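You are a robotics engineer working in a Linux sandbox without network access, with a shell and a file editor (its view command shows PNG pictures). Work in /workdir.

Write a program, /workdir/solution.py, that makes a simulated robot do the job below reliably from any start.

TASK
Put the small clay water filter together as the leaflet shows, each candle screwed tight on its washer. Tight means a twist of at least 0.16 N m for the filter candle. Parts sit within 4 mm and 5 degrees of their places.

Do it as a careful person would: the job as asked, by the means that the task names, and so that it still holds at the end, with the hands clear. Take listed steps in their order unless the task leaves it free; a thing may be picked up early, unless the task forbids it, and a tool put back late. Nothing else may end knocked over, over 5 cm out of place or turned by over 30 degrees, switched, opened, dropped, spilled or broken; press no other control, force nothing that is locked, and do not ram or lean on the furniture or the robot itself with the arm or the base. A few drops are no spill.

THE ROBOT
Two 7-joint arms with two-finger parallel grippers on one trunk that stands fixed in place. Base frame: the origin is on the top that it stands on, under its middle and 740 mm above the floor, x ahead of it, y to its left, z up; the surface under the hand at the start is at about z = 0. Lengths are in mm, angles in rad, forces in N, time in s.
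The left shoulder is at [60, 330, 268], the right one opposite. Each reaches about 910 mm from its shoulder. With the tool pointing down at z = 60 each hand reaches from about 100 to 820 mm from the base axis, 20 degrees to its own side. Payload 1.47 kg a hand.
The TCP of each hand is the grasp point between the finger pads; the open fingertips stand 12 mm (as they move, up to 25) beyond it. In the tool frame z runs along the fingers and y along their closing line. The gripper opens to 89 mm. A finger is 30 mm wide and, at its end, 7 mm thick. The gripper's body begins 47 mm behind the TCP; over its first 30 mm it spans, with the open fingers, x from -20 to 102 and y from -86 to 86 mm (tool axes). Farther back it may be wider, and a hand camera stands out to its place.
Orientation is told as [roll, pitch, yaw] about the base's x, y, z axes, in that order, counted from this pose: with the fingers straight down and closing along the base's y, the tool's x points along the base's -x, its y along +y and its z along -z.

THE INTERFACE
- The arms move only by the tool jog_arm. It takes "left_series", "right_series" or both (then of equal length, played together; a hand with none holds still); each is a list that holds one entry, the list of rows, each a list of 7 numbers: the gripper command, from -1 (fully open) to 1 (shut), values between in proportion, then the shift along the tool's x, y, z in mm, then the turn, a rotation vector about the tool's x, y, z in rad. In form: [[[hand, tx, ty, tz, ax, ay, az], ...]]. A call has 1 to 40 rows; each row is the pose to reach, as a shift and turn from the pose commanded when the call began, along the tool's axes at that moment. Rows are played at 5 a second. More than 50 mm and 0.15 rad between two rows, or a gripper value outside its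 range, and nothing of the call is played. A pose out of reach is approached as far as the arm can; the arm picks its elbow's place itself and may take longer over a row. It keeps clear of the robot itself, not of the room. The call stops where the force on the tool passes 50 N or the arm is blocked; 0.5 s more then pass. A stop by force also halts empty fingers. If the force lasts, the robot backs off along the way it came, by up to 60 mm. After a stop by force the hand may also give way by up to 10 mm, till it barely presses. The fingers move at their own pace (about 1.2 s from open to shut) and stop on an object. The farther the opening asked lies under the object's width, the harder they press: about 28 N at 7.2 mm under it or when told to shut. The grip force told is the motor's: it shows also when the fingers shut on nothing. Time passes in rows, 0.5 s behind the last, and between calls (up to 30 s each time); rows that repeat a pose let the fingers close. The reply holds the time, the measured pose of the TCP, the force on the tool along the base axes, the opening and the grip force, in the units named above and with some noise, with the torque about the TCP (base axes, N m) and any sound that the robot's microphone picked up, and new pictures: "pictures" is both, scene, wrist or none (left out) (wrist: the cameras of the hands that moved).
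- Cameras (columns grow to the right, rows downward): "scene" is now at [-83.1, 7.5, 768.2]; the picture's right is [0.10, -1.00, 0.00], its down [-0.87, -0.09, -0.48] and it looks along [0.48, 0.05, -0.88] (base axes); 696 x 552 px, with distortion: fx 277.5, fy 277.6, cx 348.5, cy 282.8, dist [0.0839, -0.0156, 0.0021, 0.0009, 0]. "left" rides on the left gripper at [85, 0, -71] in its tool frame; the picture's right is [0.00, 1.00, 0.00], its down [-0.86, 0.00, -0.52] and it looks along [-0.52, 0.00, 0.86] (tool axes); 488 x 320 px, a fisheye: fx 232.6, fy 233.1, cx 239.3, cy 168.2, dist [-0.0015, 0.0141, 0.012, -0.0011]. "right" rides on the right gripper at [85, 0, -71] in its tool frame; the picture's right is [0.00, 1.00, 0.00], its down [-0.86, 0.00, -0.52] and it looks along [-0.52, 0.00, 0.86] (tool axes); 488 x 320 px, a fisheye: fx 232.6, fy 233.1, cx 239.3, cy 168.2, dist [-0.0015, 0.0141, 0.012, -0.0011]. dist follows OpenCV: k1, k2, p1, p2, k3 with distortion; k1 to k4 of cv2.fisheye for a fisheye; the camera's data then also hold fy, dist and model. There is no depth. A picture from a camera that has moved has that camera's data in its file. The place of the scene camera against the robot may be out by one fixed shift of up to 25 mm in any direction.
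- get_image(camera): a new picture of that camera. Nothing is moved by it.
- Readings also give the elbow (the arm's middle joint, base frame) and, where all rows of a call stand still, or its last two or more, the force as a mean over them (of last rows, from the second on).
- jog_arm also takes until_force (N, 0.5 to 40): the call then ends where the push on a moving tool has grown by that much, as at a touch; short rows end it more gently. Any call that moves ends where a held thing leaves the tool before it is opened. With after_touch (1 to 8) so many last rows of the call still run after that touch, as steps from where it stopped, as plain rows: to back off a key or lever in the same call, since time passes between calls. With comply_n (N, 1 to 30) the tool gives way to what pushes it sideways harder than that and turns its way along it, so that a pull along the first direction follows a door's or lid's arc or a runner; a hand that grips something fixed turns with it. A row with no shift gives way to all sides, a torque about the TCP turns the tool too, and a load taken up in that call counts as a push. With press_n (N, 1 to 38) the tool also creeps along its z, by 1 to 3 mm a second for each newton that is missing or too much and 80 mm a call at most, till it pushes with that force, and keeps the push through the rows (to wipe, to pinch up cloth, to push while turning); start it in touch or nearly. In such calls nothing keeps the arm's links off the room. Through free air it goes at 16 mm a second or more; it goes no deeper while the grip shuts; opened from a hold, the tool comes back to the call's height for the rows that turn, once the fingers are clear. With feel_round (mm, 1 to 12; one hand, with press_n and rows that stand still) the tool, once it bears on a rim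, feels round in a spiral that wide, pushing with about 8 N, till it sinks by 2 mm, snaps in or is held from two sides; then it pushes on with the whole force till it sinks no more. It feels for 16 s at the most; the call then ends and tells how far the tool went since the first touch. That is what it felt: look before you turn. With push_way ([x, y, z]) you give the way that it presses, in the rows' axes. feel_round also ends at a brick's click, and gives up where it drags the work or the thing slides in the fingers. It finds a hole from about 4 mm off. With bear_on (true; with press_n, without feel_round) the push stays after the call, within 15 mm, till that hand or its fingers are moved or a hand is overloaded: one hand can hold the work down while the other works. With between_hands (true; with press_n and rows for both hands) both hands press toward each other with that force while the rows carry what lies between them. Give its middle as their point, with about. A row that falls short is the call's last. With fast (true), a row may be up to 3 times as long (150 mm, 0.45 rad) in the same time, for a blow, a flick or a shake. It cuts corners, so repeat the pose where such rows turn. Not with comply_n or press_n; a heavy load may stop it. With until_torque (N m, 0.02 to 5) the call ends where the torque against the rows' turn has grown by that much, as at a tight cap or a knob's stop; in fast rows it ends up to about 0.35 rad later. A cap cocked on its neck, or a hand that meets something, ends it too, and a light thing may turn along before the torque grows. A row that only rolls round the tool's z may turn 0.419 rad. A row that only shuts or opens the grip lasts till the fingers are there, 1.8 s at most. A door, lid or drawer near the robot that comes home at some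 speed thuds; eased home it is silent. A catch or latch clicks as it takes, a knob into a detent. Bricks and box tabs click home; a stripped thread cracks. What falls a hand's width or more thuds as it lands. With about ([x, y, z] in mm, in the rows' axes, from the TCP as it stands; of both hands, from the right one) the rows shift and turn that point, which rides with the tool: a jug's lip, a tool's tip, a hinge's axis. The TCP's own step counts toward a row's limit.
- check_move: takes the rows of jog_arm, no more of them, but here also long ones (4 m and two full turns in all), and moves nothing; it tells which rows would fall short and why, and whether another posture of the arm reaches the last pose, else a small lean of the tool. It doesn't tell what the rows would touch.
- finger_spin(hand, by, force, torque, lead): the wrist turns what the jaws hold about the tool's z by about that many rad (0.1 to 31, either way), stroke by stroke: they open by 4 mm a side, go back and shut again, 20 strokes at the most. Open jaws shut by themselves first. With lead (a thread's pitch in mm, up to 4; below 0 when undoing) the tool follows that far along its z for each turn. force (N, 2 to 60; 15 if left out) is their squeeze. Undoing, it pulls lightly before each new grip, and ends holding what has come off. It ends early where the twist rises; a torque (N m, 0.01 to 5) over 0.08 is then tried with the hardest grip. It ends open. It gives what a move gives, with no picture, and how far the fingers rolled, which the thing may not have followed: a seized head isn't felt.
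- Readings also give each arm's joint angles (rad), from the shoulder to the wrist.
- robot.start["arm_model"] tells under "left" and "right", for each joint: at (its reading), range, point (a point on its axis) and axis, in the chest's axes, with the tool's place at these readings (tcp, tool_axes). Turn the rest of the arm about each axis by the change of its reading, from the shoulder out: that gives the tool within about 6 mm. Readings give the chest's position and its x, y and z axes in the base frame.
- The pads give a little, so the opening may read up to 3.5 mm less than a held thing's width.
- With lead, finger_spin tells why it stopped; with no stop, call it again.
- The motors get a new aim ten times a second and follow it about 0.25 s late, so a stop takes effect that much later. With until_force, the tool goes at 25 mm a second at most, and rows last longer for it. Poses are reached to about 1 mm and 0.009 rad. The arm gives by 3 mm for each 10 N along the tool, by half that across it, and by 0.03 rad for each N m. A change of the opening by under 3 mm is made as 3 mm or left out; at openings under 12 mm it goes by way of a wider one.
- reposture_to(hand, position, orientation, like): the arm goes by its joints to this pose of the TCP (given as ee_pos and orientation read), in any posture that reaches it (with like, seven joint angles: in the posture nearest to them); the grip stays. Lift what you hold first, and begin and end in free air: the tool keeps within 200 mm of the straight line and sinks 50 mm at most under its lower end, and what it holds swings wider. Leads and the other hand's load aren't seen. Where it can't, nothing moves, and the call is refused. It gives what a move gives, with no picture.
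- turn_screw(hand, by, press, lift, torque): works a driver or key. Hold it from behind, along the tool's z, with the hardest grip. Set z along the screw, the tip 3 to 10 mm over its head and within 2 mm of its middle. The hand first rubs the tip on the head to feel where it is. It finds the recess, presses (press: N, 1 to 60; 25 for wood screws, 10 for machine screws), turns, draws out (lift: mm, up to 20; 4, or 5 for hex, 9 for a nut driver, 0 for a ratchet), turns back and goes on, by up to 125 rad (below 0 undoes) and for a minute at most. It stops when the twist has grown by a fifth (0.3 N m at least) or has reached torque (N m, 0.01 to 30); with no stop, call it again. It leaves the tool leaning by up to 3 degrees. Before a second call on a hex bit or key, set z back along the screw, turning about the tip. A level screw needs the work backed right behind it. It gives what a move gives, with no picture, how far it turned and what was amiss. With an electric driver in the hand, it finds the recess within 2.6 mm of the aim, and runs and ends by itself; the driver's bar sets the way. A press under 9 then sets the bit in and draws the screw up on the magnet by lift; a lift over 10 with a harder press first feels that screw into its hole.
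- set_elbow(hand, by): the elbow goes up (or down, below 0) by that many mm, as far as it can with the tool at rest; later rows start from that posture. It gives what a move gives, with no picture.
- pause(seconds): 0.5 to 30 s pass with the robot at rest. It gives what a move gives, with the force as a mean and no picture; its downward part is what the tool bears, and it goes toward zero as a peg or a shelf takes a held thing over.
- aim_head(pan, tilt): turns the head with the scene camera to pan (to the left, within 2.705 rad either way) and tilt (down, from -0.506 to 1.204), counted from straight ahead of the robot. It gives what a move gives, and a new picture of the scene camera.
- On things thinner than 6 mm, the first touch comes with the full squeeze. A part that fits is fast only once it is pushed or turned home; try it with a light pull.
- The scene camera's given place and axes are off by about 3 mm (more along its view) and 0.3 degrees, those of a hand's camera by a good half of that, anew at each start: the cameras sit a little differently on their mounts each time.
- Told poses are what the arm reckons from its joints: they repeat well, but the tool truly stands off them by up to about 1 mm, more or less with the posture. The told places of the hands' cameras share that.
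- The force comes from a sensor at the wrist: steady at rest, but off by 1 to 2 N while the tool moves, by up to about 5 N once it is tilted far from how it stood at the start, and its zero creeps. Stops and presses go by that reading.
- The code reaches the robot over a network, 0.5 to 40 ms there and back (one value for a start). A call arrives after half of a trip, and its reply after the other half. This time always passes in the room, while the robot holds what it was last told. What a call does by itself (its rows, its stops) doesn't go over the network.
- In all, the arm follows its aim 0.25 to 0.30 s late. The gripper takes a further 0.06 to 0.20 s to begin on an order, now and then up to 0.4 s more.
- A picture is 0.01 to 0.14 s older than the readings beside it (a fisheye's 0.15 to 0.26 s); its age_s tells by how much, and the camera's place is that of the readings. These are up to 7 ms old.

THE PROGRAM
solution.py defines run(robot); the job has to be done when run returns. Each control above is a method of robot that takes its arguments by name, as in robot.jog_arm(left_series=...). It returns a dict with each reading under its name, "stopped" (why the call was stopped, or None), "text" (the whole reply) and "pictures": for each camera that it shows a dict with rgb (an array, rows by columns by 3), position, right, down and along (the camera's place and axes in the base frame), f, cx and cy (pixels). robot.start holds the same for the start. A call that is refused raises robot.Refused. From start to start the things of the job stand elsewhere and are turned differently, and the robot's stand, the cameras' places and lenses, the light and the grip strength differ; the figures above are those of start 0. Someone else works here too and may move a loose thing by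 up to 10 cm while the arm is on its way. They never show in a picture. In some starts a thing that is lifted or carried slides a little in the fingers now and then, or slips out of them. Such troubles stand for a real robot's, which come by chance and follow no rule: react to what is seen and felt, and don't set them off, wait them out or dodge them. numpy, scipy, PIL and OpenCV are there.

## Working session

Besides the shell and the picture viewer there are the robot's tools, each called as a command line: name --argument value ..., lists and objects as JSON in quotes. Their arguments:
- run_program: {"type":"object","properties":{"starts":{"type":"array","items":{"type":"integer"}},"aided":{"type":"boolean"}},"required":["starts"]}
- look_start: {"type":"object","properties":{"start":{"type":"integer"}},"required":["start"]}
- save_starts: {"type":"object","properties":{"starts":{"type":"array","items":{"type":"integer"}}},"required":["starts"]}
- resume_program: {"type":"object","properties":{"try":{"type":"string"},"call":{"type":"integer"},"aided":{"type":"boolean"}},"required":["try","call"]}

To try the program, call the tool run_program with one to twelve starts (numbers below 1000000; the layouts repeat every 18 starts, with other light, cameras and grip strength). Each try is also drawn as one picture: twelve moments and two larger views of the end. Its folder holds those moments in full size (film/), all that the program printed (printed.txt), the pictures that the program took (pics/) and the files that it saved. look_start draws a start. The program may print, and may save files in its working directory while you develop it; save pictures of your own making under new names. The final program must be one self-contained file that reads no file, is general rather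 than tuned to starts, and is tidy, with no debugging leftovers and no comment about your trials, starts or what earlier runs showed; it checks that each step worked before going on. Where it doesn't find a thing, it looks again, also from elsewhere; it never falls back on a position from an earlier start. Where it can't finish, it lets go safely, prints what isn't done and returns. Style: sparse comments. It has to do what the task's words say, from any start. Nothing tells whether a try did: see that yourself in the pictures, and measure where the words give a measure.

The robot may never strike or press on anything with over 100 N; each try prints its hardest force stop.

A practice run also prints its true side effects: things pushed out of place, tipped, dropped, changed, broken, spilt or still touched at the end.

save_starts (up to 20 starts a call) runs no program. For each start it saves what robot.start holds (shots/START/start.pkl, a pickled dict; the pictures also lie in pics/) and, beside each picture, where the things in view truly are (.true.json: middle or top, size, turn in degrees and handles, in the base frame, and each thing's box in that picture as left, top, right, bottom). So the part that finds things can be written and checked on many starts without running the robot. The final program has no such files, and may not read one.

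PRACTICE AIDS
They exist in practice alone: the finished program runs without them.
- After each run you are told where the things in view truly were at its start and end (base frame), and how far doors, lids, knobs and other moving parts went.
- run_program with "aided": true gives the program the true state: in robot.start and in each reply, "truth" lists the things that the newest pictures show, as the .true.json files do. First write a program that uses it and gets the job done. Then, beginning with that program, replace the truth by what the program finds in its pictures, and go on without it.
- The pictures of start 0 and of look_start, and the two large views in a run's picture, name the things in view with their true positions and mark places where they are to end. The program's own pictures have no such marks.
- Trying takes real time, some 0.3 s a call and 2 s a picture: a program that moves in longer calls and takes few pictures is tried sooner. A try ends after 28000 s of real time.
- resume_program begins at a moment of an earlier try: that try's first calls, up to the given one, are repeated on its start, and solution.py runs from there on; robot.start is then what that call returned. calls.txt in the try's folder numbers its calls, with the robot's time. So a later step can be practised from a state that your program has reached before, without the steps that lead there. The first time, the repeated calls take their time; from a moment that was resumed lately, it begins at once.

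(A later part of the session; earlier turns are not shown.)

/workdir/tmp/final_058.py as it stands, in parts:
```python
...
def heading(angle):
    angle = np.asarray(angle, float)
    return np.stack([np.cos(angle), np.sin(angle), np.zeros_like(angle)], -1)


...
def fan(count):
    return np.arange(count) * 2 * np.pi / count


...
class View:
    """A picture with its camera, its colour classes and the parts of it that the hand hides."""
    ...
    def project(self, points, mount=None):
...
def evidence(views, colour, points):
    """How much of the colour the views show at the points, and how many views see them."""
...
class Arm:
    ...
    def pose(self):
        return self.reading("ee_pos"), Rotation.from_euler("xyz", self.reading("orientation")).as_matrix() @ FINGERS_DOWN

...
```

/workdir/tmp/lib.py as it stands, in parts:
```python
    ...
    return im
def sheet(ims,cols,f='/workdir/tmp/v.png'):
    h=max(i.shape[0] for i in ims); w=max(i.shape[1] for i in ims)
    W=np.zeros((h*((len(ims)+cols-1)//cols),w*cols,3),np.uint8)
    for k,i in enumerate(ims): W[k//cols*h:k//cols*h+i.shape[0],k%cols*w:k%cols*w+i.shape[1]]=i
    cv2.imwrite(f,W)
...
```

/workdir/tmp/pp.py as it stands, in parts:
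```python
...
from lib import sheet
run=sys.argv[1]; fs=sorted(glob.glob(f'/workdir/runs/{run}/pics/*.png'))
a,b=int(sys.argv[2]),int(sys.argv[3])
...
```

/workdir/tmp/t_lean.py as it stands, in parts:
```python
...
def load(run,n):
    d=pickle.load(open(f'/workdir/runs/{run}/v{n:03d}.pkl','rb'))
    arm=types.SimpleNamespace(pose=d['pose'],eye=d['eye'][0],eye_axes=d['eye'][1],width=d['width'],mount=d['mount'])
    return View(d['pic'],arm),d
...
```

run_program --starts '[400,401,402,403,404,405,406,407,408,409,410,411]' --aided false

```text
start 400: the program ran to its end; ended at 1017 s after 623 calls; force stops 0; side effects: none; picture: runs/058_start400/film.png
truly, at the start (base frame, mm): candle plate middle [117.0, -145.0, 27.0], turned 45.0 degrees; rubber washer middle [197.0, -327.0, 21.0], turned 45.0 degrees; rubber washer middle [236.0, -287.0, 21.0], turned 45.0 degrees; rubber washer middle [276.0, -247.0, 21.0], turned 45.0 degrees; sealing ring middle [325.0, -134.0, 23.0], turned 45.0 degrees; upper clay pot middle [660.0, 408.0, 71.0], turned -47.0 degrees; clay lid middle [587.0, 127.0, 35.0], turned 45.0 degrees; filter candle middle [797.0, 211.0, 34.0], turned 33.0 degrees; filter candle middle [765.0, 277.0, 34.0], turned 117.0 degrees; filter candle middle [457.0, 199.0, 34.0], turned -123.0 degrees; filter leaflet middle [417.0, 445.0, 133.0], turned 45.0 degrees; yellow t-shirt middle [324.0, 660.0, 32.0], its own corners (two of the hem, then the upper outer ends) [[383.0, 607.0, 1.0], [326.0, 653.0, 1.0], [358.0, 765.0, 1.0], [308.0, 567.0, 1.0]], the middle of its top edge [280.0, 736.0, 5.0], 20% lying open
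truly, at the end (base frame, mm): candle plate middle [373.0, 83.0, 164.0], turned -75.0 degrees; upper clay pot middle [374.0, 84.0, 225.0], turned 179.0 degrees; clay lid middle [373.0, 83.0, 299.0], turned 75.0 degrees; filter leaflet middle [417.0, 445.0, 133.0], turned 45.0 degrees
the washer slipped out of the hand; trying again
The filter is put together.

start 401: the program ran to its end; ended at 1013 s after 623 calls; force stops 0; side effects: none; picture: runs/058_start401/film.png
truly, at the start (base frame, mm): candle plate middle [117.0, -145.0, 27.0], turned 45.0 degrees; rubber washer middle [197.0, -327.0, 21.0], turned 45.0 degrees; rubber washer middle [236.0, -287.0, 21.0], turned 45.0 degrees; rubber washer middle [276.0, -247.0, 21.0], turned 45.0 degrees; sealing ring middle [325.0, -134.0, 23.0], turned 45.0 degrees; upper clay pot middle [597.0, 336.0, 71.0], turned 45.0 degrees; clay lid middle [587.0, 127.0, 35.0], turned 45.0 degrees; filter candle middle [709.0, 238.0, 34.0], turned 170.0 degrees; filter candle middle [879.0, 347.0, 22.0], turned -106.0 degrees; filter candle middle [414.0, 248.0, 34.0], turned -43.0 degrees; lower clay pot middle [393.0, 59.0, 85.0], turned 45.0 degrees; filter board middle [407.0, 46.0, 10.0], turned 45.0 degrees; filter leaflet middle [423.0, 462.0, 133.0], turned 43.0 degrees
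truly, at the end (base frame, mm): candle plate middle [373.0, 83.0, 164.0], turned -74.0 degrees; upper clay pot middle [372.0, 83.0, 225.0], turned -15.0 degrees; clay lid middle [372.0, 82.0, 299.0], turned -49.0 degrees; filter leaflet middle [423.0, 462.0, 133.0], turned 43.0 degrees
the washer slipped out of the hand; trying again
The filter is put together.

start 402: the program ran to its end; ended at 977 s after 584 calls; force stops 0; side effects: none; picture: runs/058_start402/film.png
truly, at the start (base frame, mm): candle plate middle [117.0, -145.0, 27.0], turned 45.0 degrees; rubber washer middle [197.0, -327.0, 21.0], turned 45.0 degrees; rubber washer middle [236.0, -287.0, 21.0], turned 45.0 degrees; rubber washer middle [276.0, -247.0, 21.0], turned 45.0 degrees; sealing ring middle [325.0, -134.0, 23.0], turned 45.0 degrees; upper clay pot middle [728.0, 390.0, 68.0], turned -132.0 degrees; clay lid middle [587.0, 127.0, 35.0], turned 45.0 degrees; filter candle middle [687.0, 220.0, 34.0], turned 144.0 degrees; filter candle middle [740.0, 171.0, 34.0], turned -47.0 degrees; filter candle middle [201.0, 61.0, 34.0], turned 173.0 degrees; lower clay pot middle [393.0, 59.0, 85.0], turned 45.0 degrees; filter board middle [407.0, 46.0, 10.0], turned 45.0 degrees; filter leaflet middle [417.0, 445.0, 133.0], turned 45.0 degrees
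truly, at the end (base frame, mm): candle plate middle [373.0, 81.0, 164.0], turned -75.0 degrees; upper clay pot middle [373.0, 82.0, 225.0], turned -132.0 degrees; clay lid middle [373.0, 81.0, 299.0], turned -45.0 degrees; filter leaflet middle [417.0, 445.0, 133.0], turned 45.0 degrees
The filter is put together.

start 403: the program ran to its end; ended at 982 s after 585 calls; force stops 0; side effects: none; picture: runs/058_start403/film.png
truly, at the start (base frame, mm): candle plate middle [117.0, -145.0, 27.0], turned 45.0 degrees; rubber washer middle [197.0, -327.0, 21.0], turned 45.0 degrees; rubber washer middle [236.0, -287.0, 21.0], turned 45.0 degrees; rubber washer middle [276.0, -247.0, 21.0], turned 45.0 degrees; sealing ring middle [325.0, -134.0, 23.0], turned 45.0 degrees; upper clay pot middle [677.0, 377.0, 71.0], turned -138.0 degrees; clay lid middle [587.0, 127.0, 35.0], turned 45.0 degrees; filter candle middle [832.0, 305.0, 22.0], turned -89.0 degrees; filter candle middle [732.0, 202.0, 34.0], turned -132.0 degrees; filter candle middle [505.0, 246.0, 34.0], turned 27.0 degrees; lower clay pot middle [393.0, 59.0, 85.0], turned 45.0 degrees; filter board middle [407.0, 46.0, 10.0], turned 45.0 degrees; filter leaflet middle [411.0, 445.0, 133.0], turned 45.0 degrees
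truly, at the end (base frame, mm): candle plate middle [373.0, 83.0, 164.0], turned -74.0 degrees; upper clay pot middle [372.0, 82.0, 225.0], turned 87.0 degrees; clay lid middle [372.0, 81.0, 299.0], turned 75.0 degrees; filter leaflet middle [411.0, 445.0, 133.0], turned 45.0 degrees
The filter is put together.

start 404: the program ran to its end; ended at 975 s after 604 calls; force stops 0; side effects: none; picture: runs/058_start404/film.png
truly, at the start (base frame, mm): candle plate middle [435.0, -170.0, 27.0], turned 90.0 degrees; rubber washer middle [620.0, -242.0, 21.0], turned 90.0 degrees; rubber washer middle [620.0, -186.0, 21.0], turned 90.0 degrees; rubber washer middle [620.0, -130.0, 21.0], turned 90.0 degrees; sealing ring middle [575.0, -15.0, 23.0], turned 90.0 degrees; upper clay pot middle [435.0, 510.0, 71.0], turned 90.0 degrees; clay lid middle [575.0, 355.0, 35.0], turned 90.0 degrees; filter candle middle [595.0, 536.0, 34.0], turned 41.0 degrees; filter candle middle [580.0, 721.0, 22.0], turned -40.0 degrees; filter candle middle [307.0, 167.0, 22.0], turned -11.0 degrees; lower clay pot middle [486.0, 170.0, 85.0], turned 90.0 degrees; filter leaflet middle [230.0, 460.0, 133.0], turned 90.0 degrees; filter board middle [505.0, 170.0, 10.0], turned 90.0 degrees
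truly, at the end (base frame, mm): candle plate middle [455.0, 170.0, 164.0], turned 90.0 degrees; upper clay pot middle [456.0, 170.0, 225.0], turned 14.0 degrees; clay lid middle [456.0, 168.0, 299.0], turned -45.0 degrees; filter leaflet middle [231.0, 460.0, 133.0], turned 90.0 degrees
the candle slipped out of the hand; trying again
The filter is put together.

start 405: the program ran to its end; ended at 989 s after 583 calls; force stops 0; side effects: none; picture: runs/058_start405/film.png
truly, at the start (base frame, mm): candle plate middle [117.0, -145.0, 27.0], turned 45.0 degrees; rubber washer middle [197.0, -327.0, 21.0], turned 45.0 degrees; rubber washer middle [236.0, -287.0, 21.0], turned 45.0 degrees; rubber washer middle [276.0, -247.0, 21.0], turned 45.0 degrees; sealing ring middle [325.0, -134.0, 23.0], turned 45.0 degrees; upper clay pot middle [598.0, 336.0, 71.0], turned 45.0 degrees; clay lid middle [587.0, 127.0, 35.0], turned 45.0 degrees; filter candle middle [848.0, 292.0, 22.0], turned -7.0 degrees; filter candle middle [742.0, 201.0, 34.0], turned 90.0 degrees; filter candle middle [464.0, 274.0, 34.0], turned 102.0 degrees; lower clay pot middle [393.0, 59.0, 85.0], turned 45.0 degrees; filter board middle [407.0, 46.0, 10.0], turned 45.0 degrees; filter leaflet middle [418.0, 457.0, 133.0], turned 44.0 degrees
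truly, at the end (base frame, mm): candle plate middle [372.0, 82.0, 164.0], turned -74.0 degrees; upper clay pot middle [372.0, 82.0, 225.0], turned -45.0 degrees; clay lid middle [373.0, 82.0, 299.0], turned 80.0 degrees; filter leaflet middle [418.0, 457.0, 133.0], turned 44.0 degrees
the hand met something on its way to the candle; trying again
The filter is put together.

start 406: the program ran to its end; ended at 945 s after 571 calls; force stops 0; side effects: none; picture: runs/058_start406/film.png
truly, at the start (base frame, mm): candle plate middle [375.0, -174.0, 27.0], turned 70.0 degrees; rubber washer middle [620.0, -242.0, 21.0], turned 90.0 degrees; rubber washer middle [620.0, -186.0, 21.0], turned 90.0 degrees; rubber washer middle [620.0, -130.0, 21.0], turned 90.0 degrees; sealing ring middle [575.0, -15.0, 23.0], turned 90.0 degrees; upper clay pot middle [435.0, 510.0, 71.0], turned 90.0 degrees; clay lid middle [575.0, 355.0, 35.0], turned 90.0 degrees; filter candle middle [648.0, 518.0, 34.0], turned -129.0 degrees; filter candle middle [558.0, 650.0, 27.0], turned 9.0 degrees; filter candle middle [432.0, 329.0, 34.0], turned 23.0 degrees; lower clay pot middle [486.0, 170.0, 85.0], turned 90.0 degrees; filter board middle [505.0, 170.0, 10.0], turned 90.0 degrees; filter leaflet middle [222.0, 481.0, 133.0], turned 91.0 degrees
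truly, at the end (base frame, mm): candle plate middle [456.0, 169.0, 164.0], turned 90.0 degrees; upper clay pot middle [455.0, 170.0, 225.0], turned 75.0 degrees; clay lid middle [456.0, 169.0, 299.0], turned 105.0 degrees; filter leaflet middle [222.0, 481.0, 133.0], turned 91.0 degrees
The filter is put together.

start 407: the program ran to its end; ended at 954 s after 571 calls; force stops 0; side effects: none; picture: runs/058_start407/film.png
truly, at the start (base frame, mm): candle plate middle [117.0, -145.0, 27.0], turned 45.0 degrees; rubber washer middle [197.0, -327.0, 21.0], turned 45.0 degrees; rubber washer middle [236.0, -287.0, 21.0], turned 45.0 degrees; rubber washer middle [276.0, -247.0, 21.0], turned 45.0 degrees; sealing ring middle [325.0, -134.0, 23.0], turned 45.0 degrees; upper clay pot middle [598.0, 336.0, 71.0], turned 45.0 degrees; clay lid middle [587.0, 127.0, 35.0], turned 45.0 degrees; filter candle middle [818.0, 237.0, 34.0], turned -85.0 degrees; filter candle middle [766.0, 359.0, 22.0], turned 31.0 degrees; filter candle middle [431.0, 226.0, 34.0], turned -146.0 degrees; lower clay pot middle [393.0, 59.0, 85.0], turned 45.0 degrees; filter board middle [407.0, 46.0, 10.0], turned 45.0 degrees; filter leaflet middle [413.0, 446.0, 133.0], turned 44.0 degrees
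truly, at the end (base frame, mm): candle plate middle [372.0, 82.0, 164.0], turned -75.0 degrees; upper clay pot middle [372.0, 82.0, 225.0], turned 16.0 degrees; clay lid middle [372.0, 81.0, 299.0], turned -75.0 degrees; filter leaflet middle [413.0, 446.0, 133.0], turned 44.0 degrees
The filter is put together.

start 408: the program ran to its end; ended at 1037 s after 606 calls; force stops 0; side effects: none; picture: runs/058_start408/film.png
truly, at the start (base frame, mm): candle plate middle [117.0, -145.0, 27.0], turned 45.0 degrees; rubber washer middle [197.0, -327.0, 21.0], turned 45.0 degrees; rubber washer middle [236.0, -287.0, 21.0], turned 45.0 degrees; rubber washer middle [276.0, -247.0, 21.0], turned 45.0 degrees; sealing ring middle [325.0, -134.0, 23.0], turned 45.0 degrees; upper clay pot middle [664.0, 333.0, 71.0], turned -124.0 degrees; clay lid middle [587.0, 127.0, 35.0], turned 45.0 degrees; filter candle middle [806.0, 217.0, 34.0], turned 21.0 degrees; filter candle middle [738.0, 154.0, 34.0], turned 18.0 degrees; filter candle middle [434.0, 212.0, 34.0], turned -36.0 degrees; lower clay pot middle [393.0, 59.0, 85.0], turned 45.0 degrees; filter board middle [407.0, 46.0, 10.0], turned 45.0 degrees; filter leaflet middle [441.0, 478.0, 133.0], turned 45.0 degrees
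truly, at the end (base frame, mm): candle plate middle [372.0, 82.0, 164.0], turned -75.0 degrees; upper clay pot middle [372.0, 81.0, 225.0], turned 41.0 degrees; clay lid middle [372.0, 80.0, 299.0], turned 75.0 degrees; filter leaflet middle [441.0, 478.0, 133.0], turned 45.0 degrees
The filter is put together.

start 409: the program ran to its end; ended at 1050 s after 619 calls; force stops 0; side effects: none; picture: runs/058_start409/film.png
truly, at the start (base frame, mm): candle plate middle [435.0, -170.0, 27.0], turned 90.0 degrees; rubber washer middle [620.0, -242.0, 21.0], turned 90.0 degrees; rubber washer middle [620.0, -186.0, 21.0], turned 90.0 degrees; rubber washer middle [620.0, -130.0, 21.0], turned 90.0 degrees; sealing ring middle [575.0, -15.0, 23.0], turned 90.0 degrees; upper clay pot middle [435.0, 510.0, 71.0], turned 90.0 degrees; clay lid middle [575.0, 355.0, 35.0], turned 90.0 degrees; filter candle middle [596.0, 601.0, 34.0], turned -53.0 degrees; filter candle middle [529.0, 637.0, 28.0], turned 176.0 degrees; filter candle middle [411.0, 304.0, 34.0], turned 14.0 degrees; lower clay pot middle [486.0, 170.0, 85.0], turned 90.0 degrees; filter leaflet middle [224.0, 455.0, 133.0], turned 89.0 degrees; filter board middle [505.0, 170.0, 10.0], turned 90.0 degrees
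truly, at the end (base frame, mm): candle plate middle [455.0, 170.0, 164.0], turned 91.0 degrees; upper clay pot middle [454.0, 168.0, 225.0], turned -120.0 degrees; clay lid middle [455.0, 169.0, 299.0], turned -135.0 degrees; filter leaflet middle [224.0, 455.0, 133.0], turned 89.0 degrees
The filter is put together.

start 410: the program ran to its end; ended at 1001 s after 591 calls; force stops 0; side effects: none; picture: runs/058_start410/film.png
truly, at the start (base frame, mm): candle plate middle [435.0, -170.0, 27.0], turned 90.0 degrees; rubber washer middle [620.0, -242.0, 21.0], turned 90.0 degrees; rubber washer middle [620.0, -186.0, 21.0], turned 90.0 degrees; rubber washer middle [620.0, -130.0, 21.0], turned 90.0 degrees; sealing ring middle [575.0, -15.0, 23.0], turned 90.0 degrees; upper clay pot middle [474.0, 562.0, 71.0], turned 160.0 degrees; clay lid middle [575.0, 355.0, 35.0], turned 90.0 degrees; filter candle middle [641.0, 742.0, 22.0], turned -74.0 degrees; filter candle middle [660.0, 478.0, 34.0], turned 179.0 degrees; filter candle middle [425.0, 383.0, 34.0], turned 144.0 degrees; lower clay pot middle [486.0, 170.0, 85.0], turned 90.0 degrees; filter leaflet middle [223.0, 445.0, 133.0], turned 89.0 degrees; filter board middle [505.0, 170.0, 10.0], turned 90.0 degrees
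truly, at the end (base frame, mm): candle plate middle [454.0, 170.0, 164.0], turned 90.0 degrees; upper clay pot middle [453.0, 171.0, 225.0], turned -35.0 degrees; clay lid middle [454.0, 170.0, 299.0], turned 60.0 degrees; filter leaflet middle [223.0, 445.0, 133.0], turned 90.0 degrees
The filter is put together.

start 411: the program ran to its end; ended at 1079 s after 663 calls; force stops 0; side effects: none; picture: runs/058_start411/film.png
truly, at the start (base frame, mm): candle plate middle [117.0, -145.0, 27.0], turned 45.0 degrees; rubber washer middle [197.0, -327.0, 21.0], turned 45.0 degrees; rubber washer middle [236.0, -287.0, 21.0], turned 45.0 degrees; rubber washer middle [276.0, -247.0, 21.0], turned 45.0 degrees; sealing ring middle [325.0, -134.0, 23.0], turned 45.0 degrees; upper clay pot middle [598.0, 336.0, 71.0], turned 45.0 degrees; clay lid middle [587.0, 127.0, 35.0], turned 45.0 degrees; filter candle middle [803.0, 256.0, 34.0], turned -169.0 degrees; filter candle middle [703.0, 258.0, 34.0], turned 132.0 degrees; filter candle middle [429.0, 217.0, 34.0], turned 131.0 degrees; lower clay pot middle [393.0, 59.0, 85.0], turned 45.0 degrees; filter board middle [407.0, 46.0, 10.0], turned 45.0 degrees; filter leaflet middle [428.0, 466.0, 133.0], turned 45.0 degrees
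truly, at the end (base frame, mm): candle plate middle [372.0, 82.0, 164.0], turned -74.0 degrees; upper clay pot middle [373.0, 82.0, 225.0], turned 165.0 degrees; clay lid middle [373.0, 82.0, 299.0], turned 90.0 degrees; filter leaflet middle [428.0, 466.0, 133.0], turned 45.0 degrees
The filter is put together.
```

View /workdir/runs/058_start404/film.png

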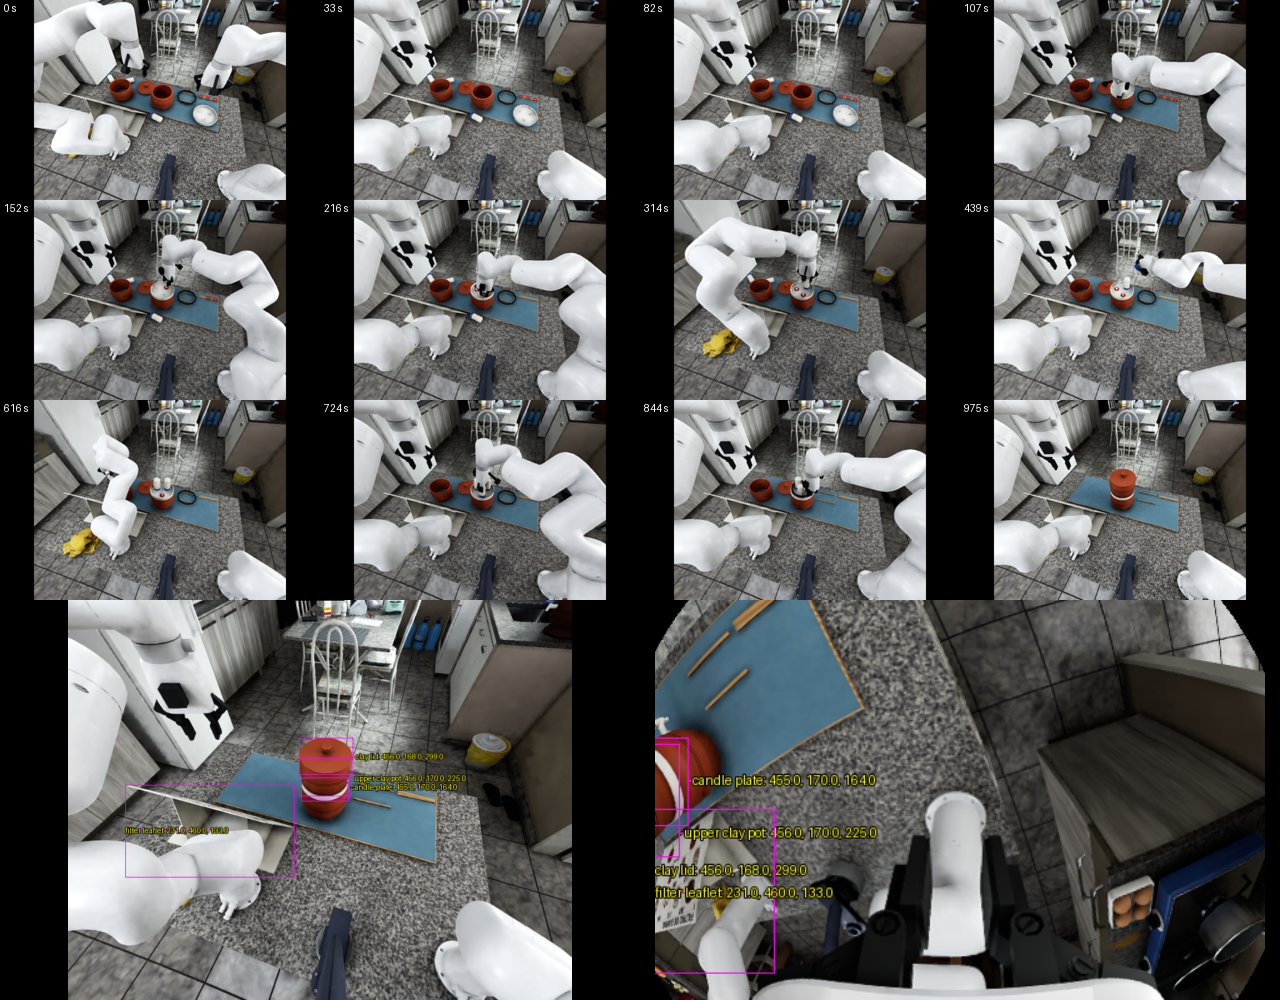

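```bash
cd /workdir; ls runs/058_start404; sed -n 1,12p runs/058_start404/calls.txt | cut -c1-300; cat tw.sh; python - <<'E'
import ast,collections,builtins
src=open('solution.py').read()
t=ast.parse(src)
loads=collections.Counter()
for n in ast.walk(t):
    if isinstance(n,ast.Name) and isinstance(n.ctx,ast.Load): loads[n.id]+=1
    if isinstance(n,ast.Attribute) and isinstance(n.ctx,ast.Load): loads[n.attr]+=1
defs=set()
for n in ast.walk(t):
    if isinstance(n,(ast.FunctionDef,ast.ClassDef)): defs.add(n.name)
    if isinstance(n,ast.Name) and isinstance(n.ctx,ast.Store): defs.add(n.id)
    if isinstance(n,ast.Attribute) and isinstance(n.ctx,ast.Store): defs.add(n.attr)
    if isinstance(n,ast.alias): defs.add((n.asname or n.name).split('.')[0])
    if isinstance(n,ast.arg): defs.add(n.arg)
    if isinstance(n,ast.ExceptHandler) and n.name: defs.add(n.name)
print('unused',[d for d in defs if not loads[d]])
print('undefined',{n.id for n in ast.walk(t) if isinstance(n,ast.Name) and isinstance(n.ctx,ast.Load) and n.id not in defs and not hasattr(builtins,n.id)})
# per function unused locals / args
for f in ast.walk(t):
    if isinstance(f,ast.FunctionDef):
        st={n.id for n in ast.walk(f) if isinstance(n,ast.Name) and isinstance(n.ctx,ast.Store)}|{a.arg for a in f.args.args}
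        ld={n.id for n in ast.walk(f) if isinstance(n,ast.Name) and isinstance(n.ctx,ast.Load)}
        u=st-ld-{'_','self'}
        if u: print(f.name,u)
import symtable
top=symtable.symtable(src,'s','exec')
g={s.get_name() for s in top.get_symbols() if s.is_assigned() or s.is_imported() or s.is_namespace()}
def walk(tb):
    for s in tb.get_symbols():
        if s.is_global() and s.is_referenced() and s.get_name() not in g and not hasattr(builtins,s.get_name()): print('undefined global',tb.get_name(),s.get_name())
    for c in tb.get_children(): walk(c)
walk(top)
print(max(map(len,src.splitlines())))
E
```

```text
calls.txt
film
film.png
pics
printed.txt
solution.py
1 2.2 s reposture_to
2 4.3 s reposture_to
3 6.5 s reposture_to
4 8.6 s reposture_to
5 8.6 s get_image
6 10.6 s reposture_to
7 11.6 s pause
8 11.6 s get_image
9 13.8 s reposture_to
10 14.8 s pause
11 14.8 s get_image
12 17.4 s reposture_to
#!/bin/bash
for r in "$@"; do echo -n $r; awk '/> screw/{printf "\n  "} /= twisting/{printf "%s/%.0f ",substr($4,1,length($4)-1),$6}' /workdir/runs/$r/log.txt; echo; done
unused ['_']
undefined set()
136
```

```bash
cd /workdir && ls runs/058_start404/pics | tail -6; cat runs/058_start404/pics/$(ls runs/058_start404/pics | grep json | tail -1) | head -c 700; cat > tmp/inside.py <<'E'
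import sys, glob, json, numpy as np, cv2
from PIL import Image
sys.path.insert(0,'/workdir')
import importlib.util
spec=importlib.util.spec_from_file_location('s','/workdir/tmp/final_058.py'); S=importlib.util.module_from_spec(spec); spec.loader.exec_module(S)
tiles=[]
for run in sorted(glob.glob(f'/workdir/runs/{sys.argv[1]}_start*')):
    start=int(run.split('start')[-1]); B=start%18 in (2,8,10,13,14,16,17)
    c=np.array([455,170,161.]) if B else np.array([372,82,161.])
    best=None
    for f in sorted(glob.glob(run+'/pics/*.png'))[-40:]:
        j=json.load(open(f[:-4]+'.json')); j=j.get('camera',j) if isinstance(j.get('camera'),dict) else j
        if 'scene' in f: continue
        j['rgb']=np.array(Image.open(f).convert('RGB'))
        j.setdefault('f',j.get('fx'))
        v=S.View(j)
        if np.linalg.norm(v.pose[0]-c)>330: continue
        ring=S.evidence([v],'black',c+S.UP*4+72*S.heading(S.fan(36)))
        white=S.evidence([v],'white',c+S.UP*18+82*S.heading(S.fan(36)))
        sc=ring[0].mean()+white[0].mean()
        if ring[0].mean()>0.3 and white[0].mean()>0.3 and (best is None or sc>best[0]): best=(sc,f,v,j['rgb'])
    if best is None: print(run,'none'); continue
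    u=best[2].project((c+S.UP*30)[None])[0].astype(int)
    im=cv2.copyMakeBorder(best[3],150,150,150,150,0)[u[1]+150-115:u[1]+150+115,u[0]+150-115:u[0]+150+115]
    im=cv2.resize(im,(330,330),interpolation=cv2.INTER_CUBIC); cv2.putText(im,str(start),(4,18),0,0.6,(255,255,0),2); tiles.append(im)
while len(tiles)%4: tiles.append(np.zeros_like(tiles[0]))
Image.fromarray(np.vstack([np.hstack(tiles[i:i+4]) for i in range(0,len(tiles),4)])).save('/workdir/tmp/v.png')
E
python tmp/inside.py 058
```

```text
646_left.json
646_left.png
653_left.json
653_left.png
656_left.json
656_left.png
{"position": [544.8, 322.3, 478.8], "right": [0.8674, -0.4975, 0.0015], "down": [-0.3312, -0.5751, 0.7481], "along": [-0.3713, -0.6494, -0.6636], "f": 232.6, "cx": 239.3, "cy": 168.2, "fy": 233.1, "dist": [-0.0015, 0.0141, 0.012, -0.0011], "model": "fisheye", "age_s": 0.224}
```

View /workdir/tmp/v.png

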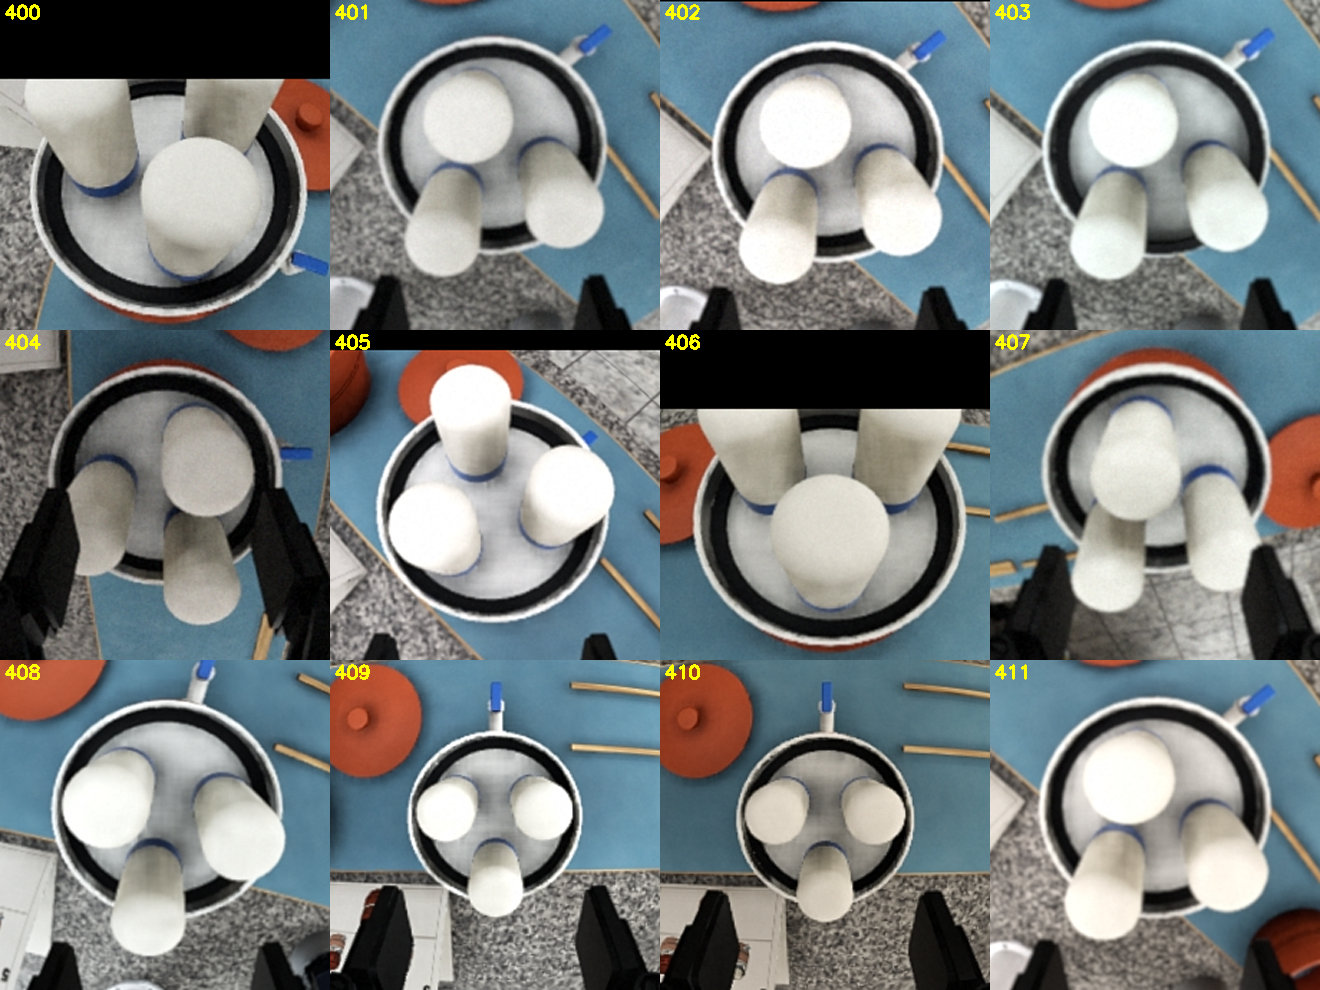

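run_program --starts '[412,413,414,415,416,417,418,419,420,421,422,423]' --aided false

```text
start 412: the program ran to its end; ended at 986 s after 590 calls; force stops 0; side effects: none; picture: runs/059_start412/film.png
truly, at the start (base frame, mm): candle plate middle [385.0, -161.0, 27.0], turned -7.0 degrees; rubber washer middle [620.0, -242.0, 21.0], turned 90.0 degrees; rubber washer middle [620.0, -186.0, 21.0], turned 90.0 degrees; rubber washer middle [620.0, -130.0, 21.0], turned 90.0 degrees; sealing ring middle [575.0, -15.0, 23.0], turned 90.0 degrees; upper clay pot middle [435.0, 510.0, 71.0], turned 90.0 degrees; clay lid middle [575.0, 355.0, 35.0], turned 90.0 degrees; filter candle middle [628.0, 665.0, 22.0], turned -143.0 degrees; filter candle middle [569.0, 572.0, 34.0], turned -123.0 degrees; filter candle middle [423.0, 328.0, 34.0], turned -1.0 degrees; lower clay pot middle [486.0, 170.0, 85.0], turned 90.0 degrees; filter leaflet middle [230.0, 460.0, 133.0], turned 90.0 degrees; filter board middle [505.0, 170.0, 10.0], turned 90.0 degrees
truly, at the end (base frame, mm): candle plate middle [455.0, 170.0, 164.0], turned -30.0 degrees; upper clay pot middle [455.0, 169.0, 225.0], turned 0.0 degrees; clay lid middle [455.0, 168.0, 299.0], turned 88.0 degrees; filter leaflet middle [231.0, 460.0, 133.0], turned 90.0 degrees
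The filter is put together.

start 413: the program ran to its end; ended at 1024 s after 609 calls; force stops 0; side effects: none; picture: runs/059_start413/film.png
truly, at the start (base frame, mm): candle plate middle [435.0, -170.0, 27.0], turned 90.0 degrees; rubber washer middle [620.0, -242.0, 21.0], turned 90.0 degrees; rubber washer middle [620.0, -186.0, 21.0], turned 90.0 degrees; rubber washer middle [620.0, -130.0, 21.0], turned 90.0 degrees; sealing ring middle [575.0, -15.0, 23.0], turned 90.0 degrees; upper clay pot middle [435.0, 510.0, 71.0], turned 90.0 degrees; clay lid middle [575.0, 355.0, 35.0], turned 90.0 degrees; filter candle middle [640.0, 565.0, 34.0], turned -136.0 degrees; filter candle middle [567.0, 608.0, 34.0], turned -49.0 degrees; filter candle middle [411.0, 314.0, 34.0], turned -31.0 degrees; lower clay pot middle [486.0, 170.0, 85.0], turned 90.0 degrees; filter leaflet middle [221.0, 441.0, 133.0], turned 91.0 degrees; filter board middle [505.0, 170.0, 10.0], turned 90.0 degrees
truly, at the end (base frame, mm): candle plate middle [455.0, 170.0, 164.0], turned 90.0 degrees; upper clay pot middle [455.0, 169.0, 225.0], turned -1.0 degrees; clay lid middle [455.0, 168.0, 299.0], turned 90.0 degrees; filter leaflet middle [221.0, 441.0, 133.0], turned 91.0 degrees
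The filter is put together.

start 414: the program ran to its end; ended at 859 s after 533 calls; force stops 0; side effects: none; picture: runs/059_start414/film.png
truly, at the start (base frame, mm): candle plate middle [117.0, -145.0, 27.0], turned 45.0 degrees; rubber washer middle [197.0, -327.0, 21.0], turned 45.0 degrees; rubber washer middle [236.0, -287.0, 21.0], turned 45.0 degrees; rubber washer middle [276.0, -247.0, 21.0], turned 45.0 degrees; sealing ring middle [325.0, -134.0, 23.0], turned 45.0 degrees; upper clay pot middle [597.0, 336.0, 71.0], turned 45.0 degrees; clay lid middle [587.0, 127.0, 35.0], turned 45.0 degrees; filter candle middle [771.0, 226.0, 34.0], turned 167.0 degrees; filter candle middle [714.0, 191.0, 58.0], turned 45.0 degrees; filter candle middle [434.0, 265.0, 34.0], turned 45.0 degrees; filter leaflet middle [435.0, 484.0, 133.0], turned 44.0 degrees; yellow t-shirt middle [323.0, 660.0, 32.0], its own corners (two of the hem, then the upper outer ends) [[383.0, 608.0, 1.0], [326.0, 653.0, 1.0], [358.0, 765.0, 1.0], [308.0, 567.0, 1.0]], the middle of its top edge [280.0, 736.0, 5.0], 20% lying open; lower clay pot middle [393.0, 59.0, 85.0], turned 45.0 degrees; filter board middle [407.0, 46.0, 10.0], turned 45.0 degrees
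truly, at the end (base frame, mm): candle plate middle [371.0, 82.0, 164.0], turned -74.0 degrees; upper clay pot middle [371.0, 83.0, 225.0], turned -60.0 degrees; clay lid middle [372.0, 82.0, 299.0], turned -45.0 degrees; filter leaflet middle [435.0, 484.0, 133.0], turned 44.0 degrees
The filter is put together.

start 415: the program ran to its end; ended at 927 s after 549 calls; force stops 0; side effects: none; picture: runs/059_start415/film.png
truly, at the start (base frame, mm): candle plate middle [117.0, -145.0, 27.0], turned 45.0 degrees; rubber washer middle [197.0, -327.0, 21.0], turned 45.0 degrees; rubber washer middle [236.0, -287.0, 21.0], turned 45.0 degrees; rubber washer middle [276.0, -247.0, 21.0], turned 45.0 degrees; sealing ring middle [325.0, -134.0, 23.0], turned 45.0 degrees; upper clay pot middle [598.0, 336.0, 71.0], turned 45.0 degrees; clay lid middle [587.0, 127.0, 35.0], turned 45.0 degrees; filter candle middle [740.0, 291.0, 34.0], turned -76.0 degrees; filter candle middle [835.0, 286.0, 22.0], turned 50.0 degrees; filter candle middle [240.0, 22.0, 34.0], turned -107.0 degrees; filter leaflet middle [421.0, 469.0, 133.0], turned 45.0 degrees; yellow t-shirt middle [324.0, 660.0, 32.0], its own corners (two of the hem, then the upper outer ends) [[383.0, 607.0, 1.0], [326.0, 653.0, 1.0], [358.0, 765.0, 1.0], [308.0, 567.0, 1.0]], the middle of its top edge [280.0, 736.0, 5.0], 20% lying open
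truly, at the end (base frame, mm): candle plate middle [372.0, 82.0, 164.0], turned -75.0 degrees; upper clay pot middle [372.0, 82.0, 225.0], turned 90.0 degrees; clay lid middle [372.0, 82.0, 299.0], turned -45.0 degrees; filter leaflet middle [421.0, 469.0, 133.0], turned 45.0 degrees
The filter is put together.

start 416: the program ran to its end; ended at 963 s after 578 calls; force stops 0; side effects: none; picture: runs/059_start416/film.png
truly, at the start (base frame, mm): candle plate middle [435.0, -170.0, 27.0], turned 90.0 degrees; rubber washer middle [620.0, -242.0, 21.0], turned 90.0 degrees; rubber washer middle [620.0, -186.0, 21.0], turned 90.0 degrees; rubber washer middle [620.0, -130.0, 21.0], turned 90.0 degrees; sealing ring middle [575.0, -15.0, 23.0], turned 90.0 degrees; upper clay pot middle [485.0, 578.0, 71.0], turned -95.0 degrees; clay lid middle [575.0, 355.0, 35.0], turned 90.0 degrees; filter candle middle [615.0, 570.0, 58.0], turned 90.0 degrees; filter candle middle [653.0, 654.0, 27.0], turned 166.0 degrees; filter candle middle [273.0, 212.0, 23.0], turned 160.0 degrees; lower clay pot middle [486.0, 170.0, 85.0], turned 90.0 degrees; filter leaflet middle [230.0, 460.0, 133.0], turned 90.0 degrees; filter board middle [505.0, 170.0, 10.0], turned 90.0 degrees
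truly, at the end (base frame, mm): candle plate middle [454.0, 169.0, 164.0], turned 90.0 degrees; upper clay pot middle [454.0, 169.0, 225.0], turned 55.0 degrees; clay lid middle [455.0, 169.0, 299.0], turned 15.0 degrees; filter leaflet middle [230.0, 460.0, 133.0], turned 90.0 degrees
the candle isn't where it was; trying again
The filter is put together.

start 417: the program ran to its end; ended at 997 s after 590 calls; force stops 0; side effects: none; picture: runs/059_start417/film.png
truly, at the start (base frame, mm): candle plate middle [117.0, -145.0, 27.0], turned 45.0 degrees; rubber washer middle [197.0, -327.0, 21.0], turned 45.0 degrees; rubber washer middle [236.0, -287.0, 21.0], turned 45.0 degrees; rubber washer middle [276.0, -247.0, 21.0], turned 45.0 degrees; sealing ring middle [325.0, -134.0, 23.0], turned 45.0 degrees; upper clay pot middle [598.0, 336.0, 71.0], turned 45.0 degrees; clay lid middle [587.0, 127.0, 35.0], turned 45.0 degrees; filter candle middle [748.0, 309.0, 34.0], turned -122.0 degrees; filter candle middle [707.0, 207.0, 34.0], turned 69.0 degrees; filter candle middle [480.0, 203.0, 34.0], turned -36.0 degrees; lower clay pot middle [393.0, 59.0, 85.0], turned 45.0 degrees; filter board middle [407.0, 46.0, 10.0], turned 45.0 degrees; filter leaflet middle [414.0, 448.0, 133.0], turned 44.0 degrees
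truly, at the end (base frame, mm): candle plate middle [371.0, 82.0, 164.0], turned -74.0 degrees; upper clay pot middle [371.0, 82.0, 225.0], turned 44.0 degrees; clay lid middle [372.0, 83.0, 299.0], turned -72.0 degrees; filter leaflet middle [414.0, 448.0, 133.0], turned 44.0 degrees
the grasp missed the lid; trying again
The filter is put together.

start 418: the program ran to its end; ended at 941 s after 586 calls; force stops 0; side effects: none; picture: runs/059_start418/film.png
truly, at the start (base frame, mm): candle plate middle [117.0, -145.0, 27.0], turned 45.0 degrees; rubber washer middle [197.0, -327.0, 21.0], turned 45.0 degrees; rubber washer middle [236.0, -287.0, 21.0], turned 45.0 degrees; rubber washer middle [276.0, -247.0, 21.0], turned 45.0 degrees; sealing ring middle [325.0, -134.0, 23.0], turned 45.0 degrees; upper clay pot middle [660.0, 408.0, 71.0], turned -47.0 degrees; clay lid middle [587.0, 127.0, 35.0], turned 45.0 degrees; filter candle middle [797.0, 211.0, 34.0], turned 33.0 degrees; filter candle middle [765.0, 277.0, 34.0], turned 117.0 degrees; filter candle middle [457.0, 199.0, 34.0], turned -123.0 degrees; lower clay pot middle [393.0, 59.0, 85.0], turned 45.0 degrees; filter board middle [407.0, 46.0, 10.0], turned 45.0 degrees; filter leaflet middle [417.0, 445.0, 133.0], turned 45.0 degrees
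truly, at the end (base frame, mm): candle plate middle [371.0, 83.0, 164.0], turned -75.0 degrees; upper clay pot middle [372.0, 82.0, 225.0], turned 179.0 degrees; clay lid middle [372.0, 82.0, 299.0], turned 75.0 degrees; filter leaflet middle [417.0, 445.0, 133.0], turned 45.0 degrees
The filter is put together.

start 419: the program ran to its end; ended at 1028 s after 619 calls; force stops 0; side effects: none; picture: runs/059_start419/film.png
truly, at the start (base frame, mm): candle plate middle [117.0, -145.0, 27.0], turned 45.0 degrees; rubber washer middle [197.0, -327.0, 21.0], turned 45.0 degrees; rubber washer middle [236.0, -287.0, 21.0], turned 45.0 degrees; rubber washer middle [276.0, -247.0, 21.0], turned 45.0 degrees; sealing ring middle [325.0, -134.0, 23.0], turned 45.0 degrees; upper clay pot middle [597.0, 336.0, 71.0], turned 45.0 degrees; clay lid middle [587.0, 127.0, 35.0], turned 45.0 degrees; filter candle middle [709.0, 238.0, 34.0], turned 170.0 degrees; filter candle middle [879.0, 347.0, 22.0], turned -106.0 degrees; filter candle middle [414.0, 248.0, 34.0], turned -43.0 degrees; lower clay pot middle [393.0, 59.0, 85.0], turned 45.0 degrees; filter board middle [407.0, 46.0, 10.0], turned 45.0 degrees
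truly, at the end (base frame, mm): candle plate middle [371.0, 83.0, 164.0], turned -75.0 degrees; upper clay pot middle [371.0, 82.0, 225.0], turned 60.0 degrees; clay lid middle [372.0, 82.0, 299.0], turned -45.0 degrees; filter leaflet middle [423.0, 462.0, 133.0], turned 43.0 degrees
the washer slipped out of the hand; trying again
the grasp missed the washer; trying again
The filter is put together.

start 420: the program ran to its end; ended at 1055 s after 620 calls; force stops 0; side effects: none; picture: runs/059_start420/film.png
truly, at the start (base frame, mm): candle plate middle [117.0, -145.0, 27.0], turned 45.0 degrees; rubber washer middle [197.0, -327.0, 21.0], turned 45.0 degrees; rubber washer middle [236.0, -287.0, 21.0], turned 45.0 degrees; rubber washer middle [276.0, -247.0, 21.0], turned 45.0 degrees; sealing ring middle [325.0, -134.0, 23.0], turned 45.0 degrees; upper clay pot middle [728.0, 390.0, 68.0], turned -132.0 degrees; clay lid middle [587.0, 127.0, 35.0], turned 45.0 degrees; filter candle middle [687.0, 220.0, 34.0], turned 144.0 degrees; filter candle middle [740.0, 171.0, 34.0], turned -47.0 degrees; filter candle middle [201.0, 61.0, 34.0], turned 173.0 degrees; filter leaflet middle [417.0, 445.0, 133.0], turned 45.0 degrees; yellow t-shirt middle [324.0, 660.0, 32.0], its own corners (two of the hem, then the upper outer ends) [[383.0, 607.0, 1.0], [326.0, 653.0, 1.0], [358.0, 765.0, 1.0], [308.0, 567.0, 1.0]], the middle of its top edge [280.0, 736.0, 5.0], 20% lying open
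truly, at the end (base frame, mm): candle plate middle [371.0, 82.0, 164.0], turned -74.0 degrees; upper clay pot middle [371.0, 82.0, 225.0], turned 137.0 degrees; clay lid middle [371.0, 82.0, 299.0], turned -75.0 degrees; filter leaflet middle [417.0, 445.0, 133.0], turned 45.0 degrees
The filter is put together.

start 421: the program ran to its end; ended at 890 s after 554 calls; force stops 0; side effects: none; picture: runs/059_start421/film.png
truly, at the start (base frame, mm): candle plate middle [117.0, -145.0, 27.0], turned 45.0 degrees; rubber washer middle [197.0, -327.0, 21.0], turned 45.0 degrees; rubber washer middle [236.0, -287.0, 21.0], turned 45.0 degrees; rubber washer middle [276.0, -247.0, 21.0], turned 45.0 degrees; sealing ring middle [325.0, -134.0, 23.0], turned 45.0 degrees; upper clay pot middle [677.0, 377.0, 71.0], turned -138.0 degrees; clay lid middle [587.0, 127.0, 35.0], turned 45.0 degrees; filter candle middle [832.0, 305.0, 22.0], turned -89.0 degrees; filter candle middle [732.0, 202.0, 34.0], turned -132.0 degrees; filter candle middle [505.0, 246.0, 34.0], turned 27.0 degrees; lower clay pot middle [393.0, 59.0, 85.0], turned 45.0 degrees; filter board middle [407.0, 46.0, 10.0], turned 45.0 degrees; filter leaflet middle [411.0, 445.0, 133.0], turned 45.0 degrees
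truly, at the end (base frame, mm): candle plate middle [372.0, 81.0, 164.0], turned -75.0 degrees; upper clay pot middle [372.0, 81.0, 225.0], turned -167.0 degrees; clay lid middle [373.0, 81.0, 299.0], turned -45.0 degrees; filter leaflet middle [411.0, 445.0, 133.0], turned 45.0 degrees
the grasp missed the lid; trying again
The filter is put together.

start 422: the program ran to its end; ended at 945 s after 559 calls; force stops 0; side effects: none; picture: runs/059_start422/film.png
truly, at the start (base frame, mm): candle plate middle [435.0, -170.0, 27.0], turned 90.0 degrees; rubber washer middle [620.0, -242.0, 21.0], turned 90.0 degrees; rubber washer middle [620.0, -186.0, 21.0], turned 90.0 degrees; rubber washer middle [620.0, -130.0, 21.0], turned 90.0 degrees; sealing ring middle [575.0, -15.0, 23.0], turned 90.0 degrees; upper clay pot middle [435.0, 510.0, 71.0], turned 90.0 degrees; clay lid middle [575.0, 355.0, 35.0], turned 90.0 degrees; filter candle middle [595.0, 536.0, 34.0], turned 41.0 degrees; filter candle middle [580.0, 721.0, 22.0], turned -40.0 degrees; filter candle middle [306.0, 167.0, 22.0], turned -11.0 degrees; lower clay pot middle [486.0, 170.0, 85.0], turned 90.0 degrees; filter leaflet middle [230.0, 460.0, 133.0], turned 90.0 degrees; filter board middle [505.0, 170.0, 10.0], turned 90.0 degrees
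truly, at the end (base frame, mm): candle plate middle [454.0, 169.0, 164.0], turned 90.0 degrees; upper clay pot middle [455.0, 169.0, 225.0], turned 60.0 degrees; clay lid middle [455.0, 168.0, 299.0], turned 105.0 degrees; filter leaflet middle [230.0, 460.0, 133.0], turned 90.0 degrees
The filter is put together.

start 423: the program ran to its end; ended at 977 s after 567 calls; force stops 0; side effects: none; picture: runs/059_start423/film.png
truly, at the start (base frame, mm): candle plate middle [117.0, -145.0, 27.0], turned 45.0 degrees; rubber washer middle [197.0, -327.0, 21.0], turned 45.0 degrees; rubber washer middle [236.0, -287.0, 21.0], turned 45.0 degrees; rubber washer middle [276.0, -247.0, 21.0], turned 45.0 degrees; sealing ring middle [325.0, -134.0, 23.0], turned 45.0 degrees; upper clay pot middle [598.0, 336.0, 71.0], turned 45.0 degrees; clay lid middle [587.0, 127.0, 35.0], turned 45.0 degrees; filter candle middle [848.0, 292.0, 22.0], turned -7.0 degrees; filter candle middle [742.0, 201.0, 34.0], turned 90.0 degrees; filter candle middle [464.0, 274.0, 34.0], turned 102.0 degrees; lower clay pot middle [393.0, 59.0, 85.0], turned 45.0 degrees; filter board middle [407.0, 46.0, 10.0], turned 45.0 degrees; filter leaflet middle [418.0, 457.0, 133.0], turned 44.0 degrees
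truly, at the end (base frame, mm): candle plate middle [370.0, 82.0, 164.0], turned -76.0 degrees; upper clay pot middle [371.0, 82.0, 225.0], turned 15.0 degrees; clay lid middle [371.0, 80.0, 299.0], turned -75.0 degrees; filter leaflet middle [418.0, 457.0, 133.0], turned 44.0 degrees
The filter is put together.
```

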